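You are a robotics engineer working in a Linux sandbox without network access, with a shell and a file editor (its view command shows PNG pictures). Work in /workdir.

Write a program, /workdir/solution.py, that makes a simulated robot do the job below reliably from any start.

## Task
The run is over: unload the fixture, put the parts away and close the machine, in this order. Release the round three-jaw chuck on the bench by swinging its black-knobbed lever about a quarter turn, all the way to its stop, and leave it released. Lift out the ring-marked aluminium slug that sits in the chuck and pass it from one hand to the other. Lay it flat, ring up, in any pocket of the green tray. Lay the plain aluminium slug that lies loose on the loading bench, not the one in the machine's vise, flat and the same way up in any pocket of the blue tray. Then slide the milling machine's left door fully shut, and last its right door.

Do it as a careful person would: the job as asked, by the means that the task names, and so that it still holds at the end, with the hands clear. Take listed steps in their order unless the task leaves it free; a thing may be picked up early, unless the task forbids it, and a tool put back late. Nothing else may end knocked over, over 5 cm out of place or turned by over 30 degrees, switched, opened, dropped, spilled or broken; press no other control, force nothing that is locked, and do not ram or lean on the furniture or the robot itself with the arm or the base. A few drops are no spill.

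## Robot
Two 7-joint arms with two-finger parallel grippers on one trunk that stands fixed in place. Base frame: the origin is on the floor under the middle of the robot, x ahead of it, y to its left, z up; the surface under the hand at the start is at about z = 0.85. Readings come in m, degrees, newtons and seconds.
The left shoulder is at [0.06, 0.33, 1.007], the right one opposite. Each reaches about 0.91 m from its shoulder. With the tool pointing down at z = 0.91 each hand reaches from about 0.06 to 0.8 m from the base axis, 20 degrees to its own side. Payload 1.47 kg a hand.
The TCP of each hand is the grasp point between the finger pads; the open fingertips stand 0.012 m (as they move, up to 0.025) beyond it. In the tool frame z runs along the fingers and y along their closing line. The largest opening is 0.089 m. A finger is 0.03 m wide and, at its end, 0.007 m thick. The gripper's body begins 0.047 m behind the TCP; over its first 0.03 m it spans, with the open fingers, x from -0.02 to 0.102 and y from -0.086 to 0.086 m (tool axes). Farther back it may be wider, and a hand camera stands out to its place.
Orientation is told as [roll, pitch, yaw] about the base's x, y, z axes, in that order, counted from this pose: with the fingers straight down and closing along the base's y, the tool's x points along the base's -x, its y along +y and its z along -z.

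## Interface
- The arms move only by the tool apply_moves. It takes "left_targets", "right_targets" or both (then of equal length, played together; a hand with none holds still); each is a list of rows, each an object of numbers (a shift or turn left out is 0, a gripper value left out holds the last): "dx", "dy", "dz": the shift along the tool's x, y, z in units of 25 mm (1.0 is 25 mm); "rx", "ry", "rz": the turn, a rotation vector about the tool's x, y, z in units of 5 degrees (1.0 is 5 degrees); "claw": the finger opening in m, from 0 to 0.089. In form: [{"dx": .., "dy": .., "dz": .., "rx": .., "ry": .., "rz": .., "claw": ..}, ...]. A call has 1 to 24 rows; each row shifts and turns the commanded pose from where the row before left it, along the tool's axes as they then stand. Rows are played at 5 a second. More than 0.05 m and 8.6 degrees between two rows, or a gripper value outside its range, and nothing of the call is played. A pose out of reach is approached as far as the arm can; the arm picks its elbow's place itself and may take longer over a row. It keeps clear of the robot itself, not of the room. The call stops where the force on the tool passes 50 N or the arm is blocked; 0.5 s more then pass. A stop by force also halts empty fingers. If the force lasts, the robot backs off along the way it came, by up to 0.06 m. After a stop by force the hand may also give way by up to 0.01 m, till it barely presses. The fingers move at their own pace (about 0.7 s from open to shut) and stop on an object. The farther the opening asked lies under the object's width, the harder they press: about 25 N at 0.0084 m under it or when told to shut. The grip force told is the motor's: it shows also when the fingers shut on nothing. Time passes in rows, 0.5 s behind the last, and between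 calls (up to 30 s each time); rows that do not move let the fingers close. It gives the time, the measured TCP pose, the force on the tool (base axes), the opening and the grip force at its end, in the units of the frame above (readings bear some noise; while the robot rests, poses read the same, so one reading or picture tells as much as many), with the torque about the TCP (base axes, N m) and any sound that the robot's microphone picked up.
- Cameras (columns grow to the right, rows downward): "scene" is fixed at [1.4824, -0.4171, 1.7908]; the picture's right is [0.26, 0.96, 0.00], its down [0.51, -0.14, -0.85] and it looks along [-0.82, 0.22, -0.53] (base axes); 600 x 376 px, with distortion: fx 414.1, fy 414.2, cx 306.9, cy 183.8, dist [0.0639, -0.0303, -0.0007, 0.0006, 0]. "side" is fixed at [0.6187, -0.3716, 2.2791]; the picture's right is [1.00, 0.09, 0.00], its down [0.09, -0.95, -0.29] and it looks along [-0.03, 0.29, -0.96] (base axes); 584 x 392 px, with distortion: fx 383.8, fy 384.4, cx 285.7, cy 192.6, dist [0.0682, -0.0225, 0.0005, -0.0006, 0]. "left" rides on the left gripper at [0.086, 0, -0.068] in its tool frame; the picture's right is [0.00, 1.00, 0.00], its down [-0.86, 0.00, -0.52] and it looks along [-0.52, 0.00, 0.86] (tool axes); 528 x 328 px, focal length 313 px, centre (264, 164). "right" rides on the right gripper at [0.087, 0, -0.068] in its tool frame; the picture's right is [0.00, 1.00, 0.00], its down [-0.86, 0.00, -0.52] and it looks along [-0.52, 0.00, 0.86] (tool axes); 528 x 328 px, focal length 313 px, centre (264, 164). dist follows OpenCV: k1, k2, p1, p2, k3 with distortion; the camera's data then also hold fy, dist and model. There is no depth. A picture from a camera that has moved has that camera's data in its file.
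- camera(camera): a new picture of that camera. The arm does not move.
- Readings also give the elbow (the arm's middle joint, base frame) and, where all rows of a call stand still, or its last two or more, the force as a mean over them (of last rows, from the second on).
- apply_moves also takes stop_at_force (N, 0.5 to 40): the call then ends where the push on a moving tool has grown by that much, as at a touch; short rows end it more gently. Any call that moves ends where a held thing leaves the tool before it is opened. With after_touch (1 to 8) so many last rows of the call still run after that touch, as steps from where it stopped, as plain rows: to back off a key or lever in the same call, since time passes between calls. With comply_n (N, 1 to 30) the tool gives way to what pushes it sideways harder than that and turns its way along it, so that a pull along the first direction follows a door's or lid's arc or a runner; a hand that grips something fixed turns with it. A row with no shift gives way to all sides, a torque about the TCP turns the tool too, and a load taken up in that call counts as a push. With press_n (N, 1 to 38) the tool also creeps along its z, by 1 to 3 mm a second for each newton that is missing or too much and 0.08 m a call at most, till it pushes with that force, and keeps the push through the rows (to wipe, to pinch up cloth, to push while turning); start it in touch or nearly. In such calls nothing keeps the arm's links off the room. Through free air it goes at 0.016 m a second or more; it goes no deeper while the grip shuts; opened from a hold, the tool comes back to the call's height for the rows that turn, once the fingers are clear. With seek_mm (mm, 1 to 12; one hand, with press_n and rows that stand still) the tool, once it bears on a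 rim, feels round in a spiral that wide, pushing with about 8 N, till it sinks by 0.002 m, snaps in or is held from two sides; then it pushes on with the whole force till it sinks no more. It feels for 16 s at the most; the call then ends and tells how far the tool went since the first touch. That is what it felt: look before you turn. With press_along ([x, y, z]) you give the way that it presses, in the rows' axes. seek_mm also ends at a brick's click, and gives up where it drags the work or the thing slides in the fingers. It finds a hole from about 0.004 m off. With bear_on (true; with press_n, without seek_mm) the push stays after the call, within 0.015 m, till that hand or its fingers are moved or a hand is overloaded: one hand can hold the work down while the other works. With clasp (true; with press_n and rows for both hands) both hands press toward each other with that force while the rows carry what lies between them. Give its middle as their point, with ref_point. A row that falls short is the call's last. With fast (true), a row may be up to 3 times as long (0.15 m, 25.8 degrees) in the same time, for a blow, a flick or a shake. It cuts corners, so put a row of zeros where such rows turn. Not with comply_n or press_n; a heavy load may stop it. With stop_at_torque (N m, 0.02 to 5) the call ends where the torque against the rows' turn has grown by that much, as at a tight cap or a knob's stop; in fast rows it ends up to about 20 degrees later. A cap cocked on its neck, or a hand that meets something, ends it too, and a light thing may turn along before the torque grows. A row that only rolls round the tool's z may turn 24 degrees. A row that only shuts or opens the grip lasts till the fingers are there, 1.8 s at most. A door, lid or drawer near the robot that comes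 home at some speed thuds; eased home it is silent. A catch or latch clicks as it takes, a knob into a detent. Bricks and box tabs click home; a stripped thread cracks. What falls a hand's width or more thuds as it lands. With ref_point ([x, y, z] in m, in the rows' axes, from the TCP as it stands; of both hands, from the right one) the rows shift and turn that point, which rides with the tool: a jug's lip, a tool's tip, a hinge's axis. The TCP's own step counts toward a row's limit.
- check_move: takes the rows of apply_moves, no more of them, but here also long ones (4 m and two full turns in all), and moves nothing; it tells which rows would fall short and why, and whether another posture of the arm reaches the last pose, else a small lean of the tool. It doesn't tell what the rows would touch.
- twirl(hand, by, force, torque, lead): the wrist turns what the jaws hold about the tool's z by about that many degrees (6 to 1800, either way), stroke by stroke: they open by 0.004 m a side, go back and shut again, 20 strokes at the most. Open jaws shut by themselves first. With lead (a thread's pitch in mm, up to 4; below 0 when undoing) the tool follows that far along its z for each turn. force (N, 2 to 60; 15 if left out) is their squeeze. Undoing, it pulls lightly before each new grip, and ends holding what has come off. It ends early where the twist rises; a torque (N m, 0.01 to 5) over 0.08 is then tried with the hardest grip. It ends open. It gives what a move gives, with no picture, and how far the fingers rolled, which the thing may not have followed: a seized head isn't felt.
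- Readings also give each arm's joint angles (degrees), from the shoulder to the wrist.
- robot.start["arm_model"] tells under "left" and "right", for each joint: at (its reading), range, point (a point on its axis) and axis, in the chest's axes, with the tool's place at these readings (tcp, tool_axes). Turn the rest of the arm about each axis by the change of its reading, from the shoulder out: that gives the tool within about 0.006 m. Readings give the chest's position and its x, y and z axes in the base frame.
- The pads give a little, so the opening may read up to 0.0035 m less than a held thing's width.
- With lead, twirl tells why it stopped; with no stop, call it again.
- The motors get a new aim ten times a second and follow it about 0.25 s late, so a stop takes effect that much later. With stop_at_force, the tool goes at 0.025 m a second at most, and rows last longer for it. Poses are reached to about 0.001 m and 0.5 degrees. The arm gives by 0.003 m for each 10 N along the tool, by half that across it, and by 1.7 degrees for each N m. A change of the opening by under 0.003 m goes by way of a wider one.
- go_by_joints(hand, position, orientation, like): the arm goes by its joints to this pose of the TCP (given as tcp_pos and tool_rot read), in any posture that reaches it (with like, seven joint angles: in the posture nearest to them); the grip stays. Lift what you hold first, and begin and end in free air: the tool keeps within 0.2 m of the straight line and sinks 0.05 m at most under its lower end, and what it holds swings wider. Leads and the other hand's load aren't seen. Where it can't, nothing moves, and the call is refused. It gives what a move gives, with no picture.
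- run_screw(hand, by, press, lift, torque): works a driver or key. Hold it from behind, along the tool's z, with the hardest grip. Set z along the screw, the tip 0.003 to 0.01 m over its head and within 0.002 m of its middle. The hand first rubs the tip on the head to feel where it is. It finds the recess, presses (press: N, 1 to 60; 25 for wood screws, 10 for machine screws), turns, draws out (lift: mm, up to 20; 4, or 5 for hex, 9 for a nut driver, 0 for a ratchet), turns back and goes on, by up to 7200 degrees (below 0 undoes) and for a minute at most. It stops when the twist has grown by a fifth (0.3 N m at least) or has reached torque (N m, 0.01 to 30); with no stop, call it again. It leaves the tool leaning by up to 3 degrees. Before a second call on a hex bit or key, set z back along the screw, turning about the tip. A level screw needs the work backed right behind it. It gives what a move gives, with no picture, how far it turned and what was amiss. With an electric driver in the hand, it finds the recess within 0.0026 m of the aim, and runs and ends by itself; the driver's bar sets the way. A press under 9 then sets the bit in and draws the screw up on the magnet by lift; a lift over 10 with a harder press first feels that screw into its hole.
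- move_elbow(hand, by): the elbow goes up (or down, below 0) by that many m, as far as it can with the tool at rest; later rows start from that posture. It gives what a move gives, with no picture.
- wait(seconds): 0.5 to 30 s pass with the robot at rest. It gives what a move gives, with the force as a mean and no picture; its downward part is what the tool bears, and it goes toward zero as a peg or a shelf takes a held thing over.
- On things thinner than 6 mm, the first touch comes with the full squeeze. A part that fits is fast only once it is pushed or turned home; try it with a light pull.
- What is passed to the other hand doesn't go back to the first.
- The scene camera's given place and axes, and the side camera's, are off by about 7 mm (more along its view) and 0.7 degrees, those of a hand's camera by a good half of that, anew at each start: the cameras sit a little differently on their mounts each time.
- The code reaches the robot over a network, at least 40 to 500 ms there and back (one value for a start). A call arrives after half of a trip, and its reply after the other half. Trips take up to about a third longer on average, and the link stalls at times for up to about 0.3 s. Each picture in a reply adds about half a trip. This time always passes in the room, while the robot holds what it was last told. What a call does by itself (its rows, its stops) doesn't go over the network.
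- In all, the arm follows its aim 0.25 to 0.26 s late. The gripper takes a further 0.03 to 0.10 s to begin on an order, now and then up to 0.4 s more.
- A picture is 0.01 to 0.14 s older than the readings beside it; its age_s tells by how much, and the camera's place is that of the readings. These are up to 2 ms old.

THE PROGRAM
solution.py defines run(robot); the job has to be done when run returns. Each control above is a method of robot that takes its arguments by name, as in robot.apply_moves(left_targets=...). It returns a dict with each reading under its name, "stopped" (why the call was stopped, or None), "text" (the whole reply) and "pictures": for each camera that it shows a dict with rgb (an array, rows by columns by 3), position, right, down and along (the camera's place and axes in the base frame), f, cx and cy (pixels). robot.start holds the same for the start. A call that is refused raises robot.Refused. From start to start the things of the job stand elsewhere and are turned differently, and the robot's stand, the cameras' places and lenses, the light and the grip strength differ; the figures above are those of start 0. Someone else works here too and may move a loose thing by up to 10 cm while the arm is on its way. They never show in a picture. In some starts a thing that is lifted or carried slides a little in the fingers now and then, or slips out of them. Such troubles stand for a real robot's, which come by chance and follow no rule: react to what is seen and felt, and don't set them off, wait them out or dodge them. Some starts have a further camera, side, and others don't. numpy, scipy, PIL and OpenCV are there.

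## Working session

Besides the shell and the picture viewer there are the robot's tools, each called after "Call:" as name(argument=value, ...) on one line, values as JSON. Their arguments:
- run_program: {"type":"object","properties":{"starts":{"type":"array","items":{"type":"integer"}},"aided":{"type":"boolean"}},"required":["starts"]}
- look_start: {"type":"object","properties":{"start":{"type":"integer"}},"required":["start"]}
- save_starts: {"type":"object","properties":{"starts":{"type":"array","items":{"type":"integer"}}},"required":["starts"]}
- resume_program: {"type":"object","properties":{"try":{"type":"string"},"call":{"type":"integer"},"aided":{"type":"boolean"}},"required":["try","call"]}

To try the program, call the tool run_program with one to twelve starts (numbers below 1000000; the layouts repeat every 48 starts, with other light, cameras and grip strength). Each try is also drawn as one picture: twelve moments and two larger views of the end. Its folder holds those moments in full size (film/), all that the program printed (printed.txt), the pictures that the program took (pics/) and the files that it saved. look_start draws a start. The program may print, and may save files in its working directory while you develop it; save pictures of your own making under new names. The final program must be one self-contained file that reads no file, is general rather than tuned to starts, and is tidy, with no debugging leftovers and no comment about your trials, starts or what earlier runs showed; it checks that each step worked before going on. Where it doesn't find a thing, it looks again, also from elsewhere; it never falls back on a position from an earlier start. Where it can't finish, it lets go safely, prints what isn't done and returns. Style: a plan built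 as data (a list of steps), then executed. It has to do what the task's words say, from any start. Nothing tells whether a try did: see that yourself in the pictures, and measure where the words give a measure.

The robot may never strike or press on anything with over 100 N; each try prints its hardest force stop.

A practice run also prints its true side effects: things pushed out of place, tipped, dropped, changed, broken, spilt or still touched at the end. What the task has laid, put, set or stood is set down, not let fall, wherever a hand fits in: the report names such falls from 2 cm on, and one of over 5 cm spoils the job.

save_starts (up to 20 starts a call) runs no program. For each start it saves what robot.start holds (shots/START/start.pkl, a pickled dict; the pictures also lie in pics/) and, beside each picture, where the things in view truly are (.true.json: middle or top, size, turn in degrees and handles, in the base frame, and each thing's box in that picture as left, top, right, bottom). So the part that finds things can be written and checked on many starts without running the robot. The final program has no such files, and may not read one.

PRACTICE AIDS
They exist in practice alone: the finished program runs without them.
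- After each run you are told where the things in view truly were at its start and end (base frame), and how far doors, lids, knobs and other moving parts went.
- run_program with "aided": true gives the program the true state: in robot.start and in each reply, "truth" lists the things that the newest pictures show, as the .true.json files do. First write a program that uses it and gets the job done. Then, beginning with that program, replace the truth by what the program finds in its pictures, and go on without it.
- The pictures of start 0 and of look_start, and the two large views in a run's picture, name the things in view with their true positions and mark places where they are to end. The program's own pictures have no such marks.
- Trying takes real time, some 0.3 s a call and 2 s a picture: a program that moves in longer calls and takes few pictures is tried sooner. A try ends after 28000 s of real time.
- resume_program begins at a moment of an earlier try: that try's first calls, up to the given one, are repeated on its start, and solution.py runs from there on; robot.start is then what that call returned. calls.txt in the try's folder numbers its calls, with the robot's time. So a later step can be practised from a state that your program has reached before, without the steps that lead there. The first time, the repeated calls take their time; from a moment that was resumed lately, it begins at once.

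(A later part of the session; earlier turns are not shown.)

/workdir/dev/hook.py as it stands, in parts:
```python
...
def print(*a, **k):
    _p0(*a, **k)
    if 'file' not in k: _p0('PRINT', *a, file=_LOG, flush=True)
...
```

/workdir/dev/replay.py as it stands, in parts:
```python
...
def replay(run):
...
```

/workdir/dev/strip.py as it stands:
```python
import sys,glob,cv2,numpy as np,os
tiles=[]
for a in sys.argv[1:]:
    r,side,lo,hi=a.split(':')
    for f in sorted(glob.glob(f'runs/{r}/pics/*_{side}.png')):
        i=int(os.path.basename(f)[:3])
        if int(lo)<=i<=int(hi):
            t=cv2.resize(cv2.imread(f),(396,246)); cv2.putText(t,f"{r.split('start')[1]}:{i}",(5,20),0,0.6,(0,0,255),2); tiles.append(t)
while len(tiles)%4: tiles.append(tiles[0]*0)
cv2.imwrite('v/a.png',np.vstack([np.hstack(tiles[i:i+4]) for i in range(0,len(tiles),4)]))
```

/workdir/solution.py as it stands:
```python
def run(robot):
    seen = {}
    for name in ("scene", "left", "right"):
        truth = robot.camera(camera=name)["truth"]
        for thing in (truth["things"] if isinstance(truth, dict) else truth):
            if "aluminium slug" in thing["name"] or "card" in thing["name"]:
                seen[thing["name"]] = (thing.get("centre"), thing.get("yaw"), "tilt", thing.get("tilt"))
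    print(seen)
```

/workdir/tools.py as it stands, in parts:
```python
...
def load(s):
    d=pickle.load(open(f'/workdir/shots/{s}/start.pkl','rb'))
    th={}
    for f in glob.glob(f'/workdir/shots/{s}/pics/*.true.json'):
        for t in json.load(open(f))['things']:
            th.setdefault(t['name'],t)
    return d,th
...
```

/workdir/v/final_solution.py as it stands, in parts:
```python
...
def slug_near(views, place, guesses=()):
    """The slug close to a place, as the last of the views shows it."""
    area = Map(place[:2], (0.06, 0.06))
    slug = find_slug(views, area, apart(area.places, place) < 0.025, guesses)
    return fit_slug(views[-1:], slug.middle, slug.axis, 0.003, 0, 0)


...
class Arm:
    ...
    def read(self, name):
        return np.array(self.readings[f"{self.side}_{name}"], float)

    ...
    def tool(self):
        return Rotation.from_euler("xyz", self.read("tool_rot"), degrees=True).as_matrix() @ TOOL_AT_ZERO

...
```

Call:
resume_program(try="029_start14473", call=202, aided=true)

```text
start 14473: the program ran to its end; ended at 408 s after 3 calls; force stops 0; side effects: none; picture: runs/030_start14473/film.png
truly, at the start (base frame, m): chuck lever middle [0.539, 0.301, 0.896], turned to 90.3 degrees (shut 0.0, open 100.0); ring-marked aluminium slug middle [0.64, 0.36, 0.918], turned -90.0 degrees; done tray top [0.341, -0.224, 0.855], turned -64.0 degrees; round aluminium slug middle [0.548, 0.25, 0.865], turned 168.0 degrees; raw tray top [0.344, 0.194, 0.855], turned -178.0 degrees; left sliding door middle [0.969, 0.541, 1.372], slid to 0.353 (shut 0.0, open 0.353); right sliding door middle [0.969, -0.577, 1.372], slid to 0.353 (shut 0.0, open 0.353)
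truly, at the end (base frame, m): chuck lever middle [0.582, 0.461, 0.896], turned to -0.0 degrees (shut 0.0, open 100.0); ring-marked aluminium slug middle [0.375, -0.209, 0.87], turned -75.0 degrees; done tray top [0.341, -0.224, 0.855], turned -64.0 degrees; round aluminium slug middle [0.417, 0.235, 0.87], turned 133.0 degrees; raw tray top [0.344, 0.194, 0.855], turned -178.0 degrees; left sliding door middle [0.969, 0.188, 1.372], slid to 0.0 (shut 0.0, open 0.353); right sliding door middle [0.969, -0.224, 1.372], slid to 0.0 (shut 0.0, open 0.353); green parts tray middle [0.341, -0.224, 0.859], turned -64.0 degrees; inspection stamp middle [0.525, -0.25, 0.885], turned -85.0 degrees; blue parts tray middle [0.344, 0.194, 0.859], turned -178.0 degrees; right chuck jaw middle [0.614, 0.315, 0.911], slid to -0.0 (shut 0.0, open 0.01); ink pad middle [0.525, -0.36, 0.856], turned -93.0 degrees; left chuck jaw middle [0.614, 0.405, 0.911], slid to -0.0 (shut 0.0, open 0.01); chip brush middle [0.61, -0.33, 0.858], turned 88.0 degrees; oilstone middle [0.555, 0.15, 0.862], turned -15.0 degrees; rear chuck jaw middle [0.692, 0.36, 0.911], slid to -0.0 (shut 0.0, open 0.01)
truly, parts that move: chuck lever turns from 0 (shut) to 100 (open) degrees: 90.3 at the start, -0 to 90.3 on the way, -0 at the end; left sliding door slides from 0 (shut) to 353 (open) mm: 353 at the start, -0 to 353 on the way, 0 at the end; right sliding door slides from 0 (shut) to 353 (open) mm: 353 at the start, -0 to 353 on the way, 0 at the end; right chuck jaw slides from 0 (shut) to 10 (open) mm: 7.9 at the start, -0 to 7.9 on the way, -0 at the end; left chuck jaw slides from 0 (shut) to 10 (open) mm: 7.9 at the start, -0 to 7.9 on the way, -0 at the end; rear chuck jaw slides from 0 (shut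) to 10 (open) mm: 7.9 at the start, -0 to 7.9 on the way, -0 at the end; gauge plunger knob slides from 0 (shut) to 15 (open) mm: -0 at the start, -0 to -0 on the way, -0 at the end; tool drawer slides from 0 (shut) to 380 (open) mm: 0 at the start, 0 to 0 on the way, 0 at the end
{'ring-marked aluminium slug': ([0.375, -0.209, 0.87], -75.0, 'tilt', 0), 'round aluminium slug': ([0.417, 0.235, 0.87], 133.0, 'tilt', 0)}
```

Call:
resume_program(try="029_start14620", call=223, aided=true)

```text
start 14620: the program ran to its end; ended at 450 s after 3 calls; force stops 0; side effects: none; picture: runs/031_start14620/film.png
truly, at the start (base frame, m): chuck lever middle [0.539, 0.301, 0.896], turned to 90.3 degrees (shut 0.0, open 100.0); ring-marked aluminium slug middle [0.64, 0.36, 0.918], turned -90.0 degrees; done tray top [0.298, -0.397, 0.855], turned -79.0 degrees; round aluminium slug middle [0.312, 0.444, 0.865], turned 42.0 degrees; raw tray top [0.379, -0.033, 0.855], turned 97.0 degrees; left sliding door middle [0.969, 0.541, 1.372], slid to 0.353 (shut 0.0, open 0.353); right sliding door middle [0.969, -0.577, 1.372], slid to 0.353 (shut 0.0, open 0.353)
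truly, at the end (base frame, m): chuck lever middle [0.582, 0.461, 0.896], turned to -0.0 degrees (shut 0.0, open 100.0); ring-marked aluminium slug middle [0.321, -0.316, 0.87], turned -115.0 degrees; done tray top [0.298, -0.397, 0.855], turned -79.0 degrees; round aluminium slug middle [0.334, 0.036, 0.87], turned -30.0 degrees; raw tray top [0.379, -0.033, 0.855], turned 97.0 degrees; left sliding door middle [0.969, 0.188, 1.372], slid to 0.0 (shut 0.0, open 0.353); right sliding door middle [0.969, -0.224, 1.372], slid to 0.0 (shut 0.0, open 0.353); green parts tray middle [0.298, -0.397, 0.859], turned -79.0 degrees; inspection stamp middle [0.525, -0.25, 0.885], turned -85.0 degrees; right chuck jaw middle [0.614, 0.315, 0.911], slid to -0.0 (shut 0.0, open 0.01); ink pad middle [0.525, -0.36, 0.856], turned -93.0 degrees; left chuck jaw middle [0.614, 0.405, 0.911], slid to -0.0 (shut 0.0, open 0.01); chip brush middle [0.61, -0.33, 0.858], turned 88.0 degrees; oilstone middle [0.555, 0.15, 0.862], turned -15.0 degrees; rear chuck jaw middle [0.692, 0.36, 0.911], slid to -0.0 (shut 0.0, open 0.01)
truly, parts that move: chuck lever turns from 0 (shut) to 100 (open) degrees: 90.3 at the start, -0 to 90.3 on the way, -0 at the end; left sliding door slides from 0 (shut) to 353 (open) mm: 353 at the start, -0 to 353 on the way, 0 at the end; right sliding door slides from 0 (shut) to 353 (open) mm: 353 at the start, -0 to 353 on the way, 0 at the end; right chuck jaw slides from 0 (shut) to 10 (open) mm: 7.9 at the start, -0 to 7.9 on the way, -0 at the end; left chuck jaw slides from 0 (shut) to 10 (open) mm: 7.9 at the start, -0 to 7.9 on the way, -0 at the end; rear chuck jaw slides from 0 (shut) to 10 (open) mm: 7.9 at the start, -0 to 7.9 on the way, -0 at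 the end; gauge plunger knob slides from 0 (shut) to 15 (open) mm: -0 at the start, -0 to -0 on the way, -0 at the end; clamp drawer slides from 0 (shut) to 380 (open) mm: 0 at the start, 0 to 0 on the way, 0 at the end
{'ring-marked aluminium slug': ([0.321, -0.316, 0.87], -115.0, 'tilt', 0), 'round aluminium slug': ([0.334, 0.036, 0.87], -30.0, 'tilt', 0)}
```

Call:
resume_program(try="029_start14718", call=238, aided=true)

```text
start 14718: the program ran to its end; ended at 529 s after 3 calls; force stops 0; side effects: none; picture: runs/032_start14718/film.png
truly, at the start (base frame, m): chuck lever middle [0.539, 0.301, 0.896], turned to 90.3 degrees (shut 0.0, open 100.0); ring-marked aluminium slug middle [0.64, 0.36, 0.918], turned -90.0 degrees; done tray top [0.381, -0.275, 0.855], turned -91.0 degrees; round aluminium slug middle [0.532, 0.488, 0.865], turned -161.0 degrees; raw tray top [0.375, 0.133, 0.855], turned 79.0 degrees; left sliding door middle [0.969, 0.541, 1.372], slid to 0.353 (shut 0.0, open 0.353); right sliding door middle [0.969, -0.577, 1.372], slid to 0.353 (shut 0.0, open 0.353)
truly, at the end (base frame, m): chuck lever middle [0.582, 0.461, 0.896], turned to -0.0 degrees (shut 0.0, open 100.0); ring-marked aluminium slug middle [0.42, -0.202, 0.87], turned -86.0 degrees; done tray top [0.381, -0.275, 0.855], turned -91.0 degrees; round aluminium slug middle [0.425, 0.197, 0.87], turned 140.0 degrees; raw tray top [0.375, 0.133, 0.855], turned 79.0 degrees; left sliding door middle [0.969, 0.188, 1.372], slid to -0.0 (shut 0.0, open 0.353); right sliding door middle [0.969, -0.224, 1.372], slid to -0.0 (shut 0.0, open 0.353); green parts tray middle [0.381, -0.275, 0.859], turned -91.0 degrees; inspection stamp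 middle [0.525, -0.25, 0.885], turned -85.0 degrees; right chuck jaw middle [0.614, 0.315, 0.911], slid to -0.0 (shut 0.0, open 0.01); ink pad middle [0.525, -0.36, 0.856], turned -93.0 degrees; left chuck jaw middle [0.614, 0.405, 0.911], slid to -0.0 (shut 0.0, open 0.01); blue parts tray middle [0.375, 0.133, 0.859], turned 79.0 degrees; chip brush middle [0.61, -0.33, 0.858], turned 88.0 degrees; oilstone middle [0.555, 0.15, 0.862], turned -15.0 degrees; rear chuck jaw middle [0.692, 0.36, 0.911], slid to -0.0 (shut 0.0, open 0.01)
truly, parts that move: chuck lever turns from 0 (shut) to 100 (open) degrees: 90.3 at the start, -0 to 90.3 on the way, -0 at the end; left sliding door slides from 0 (shut) to 353 (open) mm: 353 at the start, -0 to 353 on the way, -0 at the end; right sliding door slides from 0 (shut) to 353 (open) mm: 353 at the start, -0 to 353 on the way, -0 at the end; right chuck jaw slides from 0 (shut) to 10 (open) mm: 7.9 at the start, -0 to 7.9 on the way, -0 at the end; left chuck jaw slides from 0 (shut) to 10 (open) mm: 7.9 at the start, -0 to 7.9 on the way, -0 at the end; rear chuck jaw slides from 0 (shut) to 10 (open) mm: 7.9 at the start, -0 to 7.9 on the way, -0 at the end; gauge plunger knob slides from 0 (shut) to 15 (open) mm: -0 at the start, -0 to -0 on the way, -0 at the end; tool drawer slides from 0 (shut) to 380 (open) mm: 0 at the start, 0 to 0 on the way, 0 at the end
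{'ring-marked aluminium slug': ([0.42, -0.202, 0.87], -86.0, 'tilt', 0), 'round aluminium slug': ([0.425, 0.197, 0.87], 140.0, 'tilt', 0)}
```

Call:
resume_program(try="029_start14868", call=210, aided=true)

```text
start 14868: the program ran to its end; ended at 449 s after 3 calls; force stops 0; side effects: none; picture: runs/033_start14868/film.png
truly, at the start (base frame, m): chuck lever middle [0.539, 0.401, 0.896], turned to 90.3 degrees (shut 0.0, open 100.0); ring-marked aluminium slug middle [0.64, 0.46, 0.918], turned -90.0 degrees; done tray top [0.364, -0.231, 0.855], turned 77.0 degrees; round aluminium slug middle [0.296, 0.568, 0.865], turned -108.0 degrees; raw tray top [0.337, 0.129, 0.855], turned -42.0 degrees; left sliding door middle [0.969, 0.641, 1.372], slid to 0.353 (shut 0.0, open 0.353); right sliding door middle [0.969, -0.477, 1.372], slid to 0.353 (shut 0.0, open 0.353)
truly, at the end (base frame, m): chuck lever middle [0.582, 0.561, 0.896], turned to -0.0 degrees (shut 0.0, open 100.0); ring-marked aluminium slug middle [0.415, -0.164, 0.87], turned -87.0 degrees; done tray top [0.364, -0.231, 0.855], turned 77.0 degrees; round aluminium slug middle [0.307, 0.206, 0.87], turned -167.0 degrees; raw tray top [0.337, 0.129, 0.855], turned -42.0 degrees; left sliding door middle [0.969, 0.288, 1.372], slid to 0.0 (shut 0.0, open 0.353); right sliding door middle [0.969, -0.124, 1.372], slid to -0.0 (shut 0.0, open 0.353); green parts tray middle [0.364, -0.231, 0.859], turned 77.0 degrees; right chuck jaw middle [0.614, 0.415, 0.911], slid to -0.0 (shut 0.0, open 0.01); ink pad middle [0.525, -0.26, 0.856], turned -93.0 degrees; oilstone middle [0.555, 0.25, 0.862], turned -15.0 degrees; inspection stamp middle [0.525, -0.15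, 0.885], turned -85.0 degrees; blue parts tray middle [0.337, 0.129, 0.859], turned -42.0 degrees; left chuck jaw middle [0.614, 0.505, 0.911], slid to -0.0 (shut 0.0, open 0.01); chip brush middle [0.61, -0.23, 0.858], turned 88.0 degrees
truly, parts that move: chuck lever turns from 0 (shut) to 100 (open) degrees: 90.3 at the start, -0 to 90.3 on the way, -0 at the end; left sliding door slides from 0 (shut) to 353 (open) mm: 353 at the start, -0 to 353 on the way, 0 at the end; right sliding door slides from 0 (shut) to 353 (open) mm: 353 at the start, -0 to 353 on the way, -0 at the end; right chuck jaw slides from 0 (shut) to 10 (open) mm: 7.9 at the start, -0 to 7.9 on the way, -0 at the end; left chuck jaw slides from 0 (shut) to 10 (open) mm: 7.9 at the start, -0 to 7.9 on the way, -0 at the end; rear chuck jaw slides from 0 (shut) to 10 (open) mm: 7.9 at the start, -0 to 7.9 on the way, -0 at the end; gauge plunger knob slides from 0 (shut) to 15 (open) mm: -0 at the start, -0 to -0 on the way, -0 at the end; tool drawer slides from 0 (shut) to 380 (open) mm: 0 at the start, 0 to 0 on the way, 0 at the end
{'ring-marked aluminium slug': ([0.415, -0.164, 0.87], -87.0, 'tilt', 0), 'round aluminium slug': ([0.307, 0.206, 0.87], -167.0, 'tilt', 0)}
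```

Call:
resume_program(try="024_start4800", call=212, aided=true)

```text
start 4800: the program ran to its end; ended at 509 s after 3 calls; force stops 0; side effects: none; picture: runs/034_start4800/film.png
truly, at the start (base frame, m): chuck lever middle [0.539, 0.251, 0.896], turned to 90.3 degrees (shut 0.0, open 100.0); ring-marked aluminium slug middle [0.64, 0.31, 0.918], turned -90.0 degrees; done tray top [0.313, -0.378, 0.855], turned -122.0 degrees; round aluminium slug middle [0.434, 0.463, 0.865], turned -158.0 degrees; raw tray top [0.326, -0.047, 0.855], turned 14.0 degrees; left sliding door middle [0.969, 0.491, 1.372], slid to 0.353 (shut 0.0, open 0.353); right sliding door middle [0.969, -0.627, 1.372], slid to 0.353 (shut 0.0, open 0.353)
truly, at the end (base frame, m): chuck lever middle [0.582, 0.411, 0.896], turned to -0.0 degrees (shut 0.0, open 100.0); ring-marked aluminium slug middle [0.383, -0.337, 0.87], turned -83.0 degrees; done tray top [0.313, -0.378, 0.855], turned -122.0 degrees; round aluminium slug middle [0.389, 0.008, 0.87], turned 138.0 degrees; raw tray top [0.326, -0.047, 0.855], turned 14.0 degrees; left sliding door middle [0.969, 0.138, 1.372], slid to -0.0 (shut 0.0, open 0.353); right sliding door middle [0.969, -0.274, 1.372], slid to 0.0 (shut 0.0, open 0.353); green parts tray middle [0.313, -0.378, 0.859], turned -122.0 degrees; inspection stamp middle [0.525, -0.3, 0.885], turned -85.0 degrees; left chuck jaw middle [0.614, 0.355, 0.911], slid to -0.0 (shut 0.0, open 0.01); right chuck jaw middle [0.614, 0.265, 0.911], slid to -0.0 (shut 0.0, open 0.01); ink pad middle [0.525, -0.41, 0.856], turned -93.0 degrees; chip brush middle [0.61, -0.38, 0.858], turned 88.0 degrees; rear chuck jaw middle [0.692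, 0.31, 0.911], slid to -0.0 (shut 0.0, open 0.01)
truly, parts that move: chuck lever turns from 0 (shut) to 100 (open) degrees: 90.3 at the start, -0 to 90.3 on the way, -0 at the end; left sliding door slides from 0 (shut) to 353 (open) mm: 353 at the start, -0 to 353 on the way, -0 at the end; right sliding door slides from 0 (shut) to 353 (open) mm: 353 at the start, -0 to 353 on the way, 0 at the end; left chuck jaw slides from 0 (shut) to 10 (open) mm: 7.9 at the start, -0 to 7.9 on the way, -0 at the end; right chuck jaw slides from 0 (shut) to 10 (open) mm: 7.9 at the start, -0 to 7.9 on the way, -0 at the end; rear chuck jaw slides from 0 (shut) to 10 (open) mm: 7.9 at the start, -0 to 7.9 on the way, -0 at the end; gauge plunger knob slides from 0 (shut) to 15 (open) mm: -0 at the start, -0 to -0 on the way, -0 at the end; tool drawer slides from 0 (shut) to 380 (open) mm: 0 at the start, 0 to 0 on the way, 0 at the end
{'ring-marked aluminium slug': ([0.383, -0.337, 0.87], -83.0, 'tilt', 0), 'round aluminium slug': ([0.389, 0.008, 0.87], 138.0, 'tilt', 0)}
```

Call:
resume_program(try="025_start9759", call=227, aided=true)

```text
start 9759: the program ran to its end; ended at 508 s after 3 calls; force stops 0; side effects: none; picture: runs/035_start9759/film.png
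truly, at the start (base frame, m): chuck lever middle [0.539, 0.301, 0.896], turned to 90.3 degrees (shut 0.0, open 100.0); ring-marked aluminium slug middle [0.64, 0.36, 0.918], turned -90.0 degrees; done tray top [0.318, -0.346, 0.855], turned -52.0 degrees; round aluminium slug middle [0.3, 0.245, 0.865], turned 62.0 degrees; raw tray top [0.336, 0.065, 0.855], turned 86.0 degrees; left sliding door middle [0.969, 0.541, 1.372], slid to 0.353 (shut 0.0, open 0.353); right sliding door middle [0.969, -0.577, 1.372], slid to 0.353 (shut 0.0, open 0.353)
truly, at the end (base frame, m): chuck lever middle [0.582, 0.461, 0.896], turned to -0.0 degrees (shut 0.0, open 100.0); ring-marked aluminium slug middle [0.347, -0.322, 0.87], turned -86.0 degrees; done tray top [0.318, -0.346, 0.855], turned -52.0 degrees; round aluminium slug middle [0.304, 0.143, 0.87], turned 75.0 degrees; raw tray top [0.335, 0.065, 0.855], turned 87.0 degrees; left sliding door middle [0.969, 0.188, 1.372], slid to 0.0 (shut 0.0, open 0.353); right sliding door middle [0.969, -0.224, 1.372], slid to -0.0 (shut 0.0, open 0.353); green parts tray middle [0.318, -0.346, 0.859], turned -52.0 degrees; inspection stamp middle [0.525, -0.25, 0.885], turned -85.0 degrees; right chuck jaw middle [0.614, 0.315, 0.911], slid to -0.0 (shut 0.0, open 0.01); ink pad middle [0.525, -0.36, 0.856], turned -93.0 degrees; left chuck jaw middle [0.614, 0.405, 0.911], slid to -0.0 (shut 0.0, open 0.01); chip brush middle [0.61, -0.33, 0.858], turned 88.0 degrees; oilstone middle [0.555, 0.15, 0.862], turned -15.0 degrees; rear chuck jaw middle [0.692, 0.36, 0.911], slid to -0.0 (shut 0.0, open 0.01)
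truly, parts that move: chuck lever turns from 0 (shut) to 100 (open) degrees: 90.3 at the start, -0 to 90.3 on the way, -0 at the end; left sliding door slides from 0 (shut) to 353 (open) mm: 353 at the start, -0 to 353 on the way, 0 at the end; right sliding door slides from 0 (shut) to 353 (open) mm: 353 at the start, -0 to 353 on the way, -0 at the end; right chuck jaw slides from 0 (shut) to 10 (open) mm: 7.9 at the start, -0 to 7.9 on the way, -0 at the end; left chuck jaw slides from 0 (shut) to 10 (open) mm: 7.9 at the start, -0 to 7.9 on the way, -0 at the end; rear chuck jaw slides from 0 (shut) to 10 (open) mm: 7.9 at the start, -0 to 7.9 on the way, -0 at the end; gauge plunger knob slides from 0 (shut) to 15 (open) mm: -0 at the start, -0 to -0 on the way, -0 at the end; tool drawer slides from 0 (shut) to 380 (open) mm: 0 at the start, 0 to 0 on the way, 0 at the end
{'ring-marked aluminium slug': ([0.347, -0.322, 0.87], -86.0, 'tilt', 0), 'round aluminium slug': ([0.304, 0.143, 0.87], 75.0, 'tilt', 0)}
```

```bash
cd /workdir && cp v/final_solution.py solution.py && cmp solution.py runs/029_start14966/solution.py && echo identical && python -m py_compile solution.py && md5sum solution.py && grep -h Trying runs/02[2345]_*/printed.txt runs/029_*/printed.txt | sort | uniq -c; echo; grep -l "left the" runs/02[2345]_*/printed.txt runs/029_*/printed.txt | wc -l; grep -lE "hold of|stopped on" runs/02[2345]_*/printed.txt runs/029_*/printed.txt | wc -l
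python - <<'E'
import glob,json,os,cv2,numpy as np
tiles=[]
for r,side,lo,hi in (('029_start14424','right',70,125),('029_start14718','left',105,185),('025_start10102','right',70,140),('024_start4849','left',105,150),('024_start5290','right',72,99)):
    prev=None
    for f in sorted(glob.glob(f'runs/{r}/pics/*_{side}.png')):
        i=int(os.path.basename(f)[:3]); m=json.load(open(f[:-4]+'.json'))
        if lo<=i<=hi and m['position'][2]>1.15 and m['along'][2]<-0.95:
            im=cv2.imread(f); c=im[120:210,200:330].astype(float).mean((0,1))
            if np.ptp(c)>0.3*c.mean(): continue
            t=cv2.resize(im,(330,205)); cv2.putText(t,f"{r.split('start')[1]}:{i}",(5,20),0,0.6,(0,0,255),2); tiles.append(t)
while len(tiles)%5: tiles.append(tiles[0]*0)
cv2.imwrite('v/a.png',np.vstack([np.hstack(tiles[i:i+5]) for i in range(0,len(tiles),5)]))
E
```

```text
identical
4c698fcfef234095e2fb87252f9f32bc  solution.py
      4 Trying again: the left hand did not get hold of the plain slug.
      2 Trying again: the left hand was stopped on its way.
      1 Trying again: the plain slug cannot be made out in the left hand.
      1 Trying again: the plain slug does not lie as it should.
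      8 Trying again: the plain slug left the left hand.
      3 Trying again: the right hand did not get hold of the ring-marked slug.
      2 Trying again: the ring-marked slug left the left hand.
      2 Trying again: the ring-marked slug left the right hand.

10
9
```

View /workdir/v/a.png

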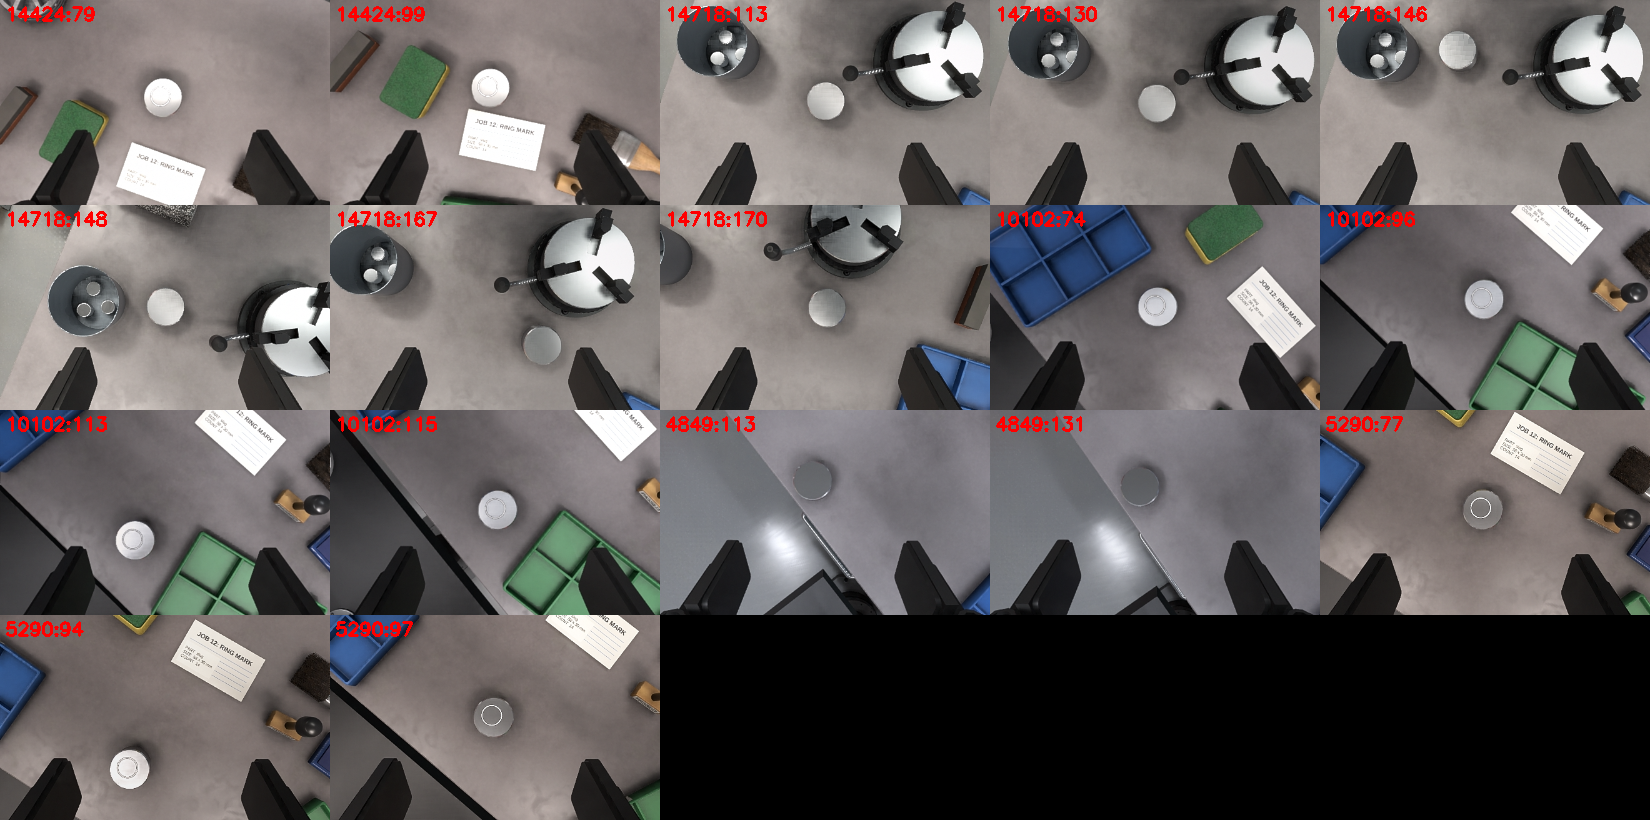

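```bash
cd /workdir && python dev/strip.py 024_start4849:left:105:150; python - <<'E'
from dev.replay import *
np.set_printoptions(precision=4)
get,ids=replay('024_start4849')['left']
for i in ids:
    if 105<i<145:
        v=get(i); 
        s=slug_near([v],np.array([0.267,0.623,0.865]))
        print(i,'tcp',v.tcp,'z-axis',v.tool[:,2],s.middle,s.axis,round(s.clarity,2))
E
sed -n 86,118p runs/024_start4849/calls.txt | tr '\n' ';'
```

```text
111 tcp [0.3303 0.2213 1.068 ] z-axis [ 0.4784 -0.1934 -0.8566] [0.2182 0.5627 0.8889] [0. 0. 1.] 0.0
113 tcp [0.2311 0.5497 1.0675] z-axis [ 0.3223  0.4045 -0.8559] [0.2684 0.624  0.8678] [0. 0. 1.] 0.76
116 tcp [0.2674 0.6198 0.9862] z-axis [ 0.001  -0.0009 -1.    ] [0.2674 0.6224 0.864 ] [0. 0. 1.] 0.85
128 tcp [0.3322 0.2207 1.0674] z-axis [ 0.4798 -0.1956 -0.8553] [0.2182 0.5627 0.8889] [0. 0. 1.] 0.0
131 tcp [0.2455 0.5923 1.0675] z-axis [ 0.2979  0.4226 -0.856 ] [0.2735 0.6639 0.8801] [-0.2803 -0.2184  0.9347] 0.81
134 tcp [0.2705 0.6649 0.9797] z-axis [-0.0003 -0.0004 -1.    ] [0.264  0.6544 0.8676] [ 0.1043 -0.0523  0.9932] 0.33
141 tcp [0.2703 0.6651 0.9754] z-axis [-0.0004 -0.0007 -1.    ] [0.2411 0.6478 0.9226] [ 0.2328 -0.1627  0.9588] 0.45
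144 tcp [0.2921 0.28   0.9755] z-axis [-0.011  -0.0011 -0.9999] [0.2211 0.5605 0.8869] [0. 0. 1.] 0.0
86 206.0 s go_by_joints;87 208.4 s go_by_joints;88 209.6 s apply_moves;89 209.9 s camera;90 213.3 s go_by_joints;91 213.7 s camera;92 219.3 s go_by_joints;93 219.6 s camera;94 226.8 s go_by_joints;95 231.1 s apply_moves;96 236.9 s apply_moves;97 239.0 s apply_moves;98 242.2 s apply_moves;99 243.4 s apply_moves;100 246.2 s go_by_joints;101 248.6 s go_by_joints;102 249.9 s apply_moves;103 250.3 s camera;104 252.8 s go_by_joints;105 254.5 s go_by_joints;106 254.8 s camera;107 259.5 s go_by_joints;108 259.8 s camera;109 265.5 s go_by_joints;110 269.7 s apply_moves;111 271.1 s apply_moves;112 272.7 s apply_moves;113 274.3 s apply_moves;114 274.6 s camera;115 276.5 s go_by_joints;116 278.4 s go_by_joints;117 278.7 s camera;118 280.6 s apply_moves;
```

View /workdir/v/a.png

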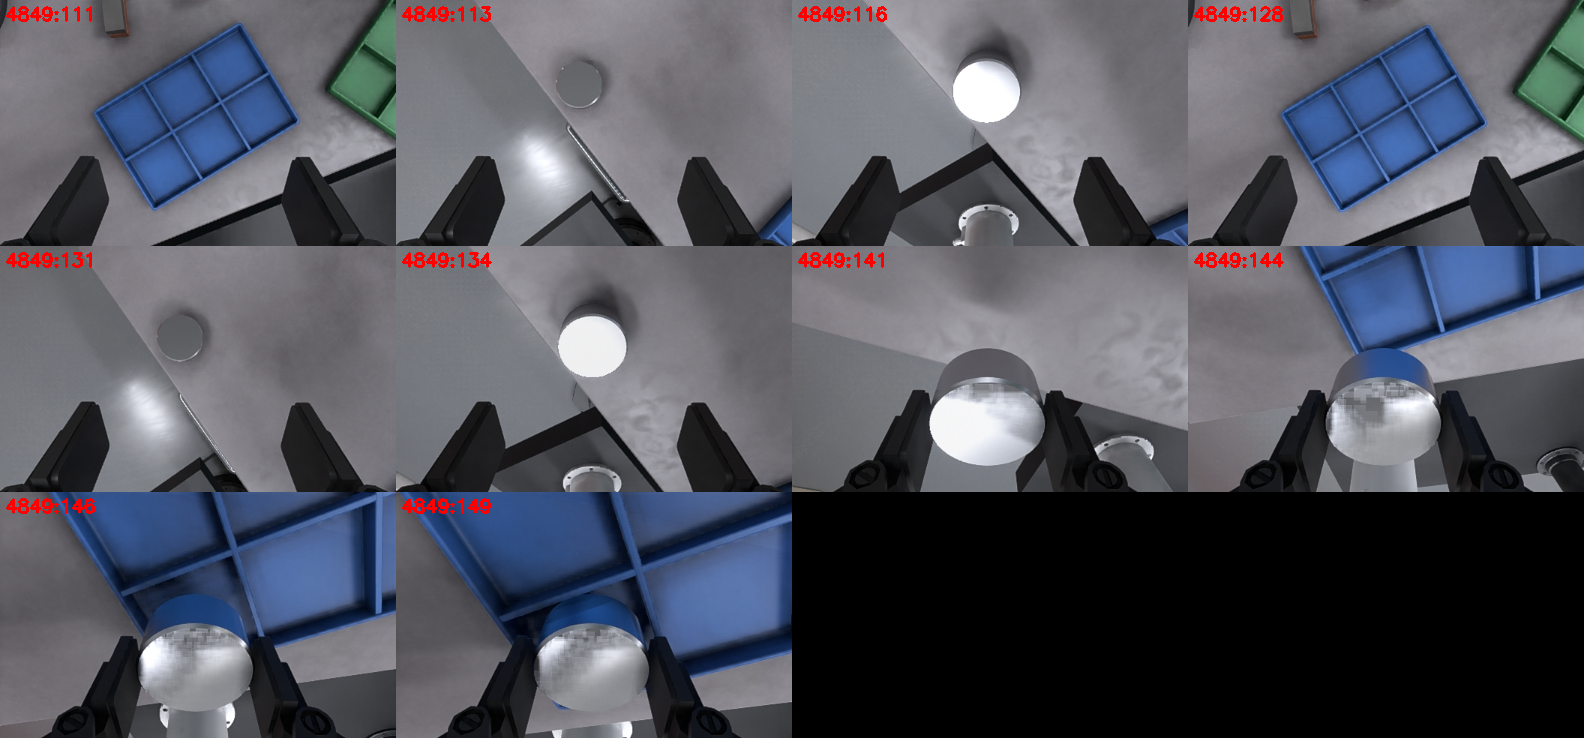

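```bash
cd /workdir && md5sum solution.py v/final_solution.py && python3 -c "import ast;ast.parse(open('solution.py').read());print('parses')" && wc -l solution.py && grep -nE "open\(|pickle|truth|imwrite|\.save\(" solution.py | head
```

```text
4c698fcfef234095e2fb87252f9f32bc  solution.py
4c698fcfef234095e2fb87252f9f32bc  v/final_solution.py
parses
1278 solution.py
```

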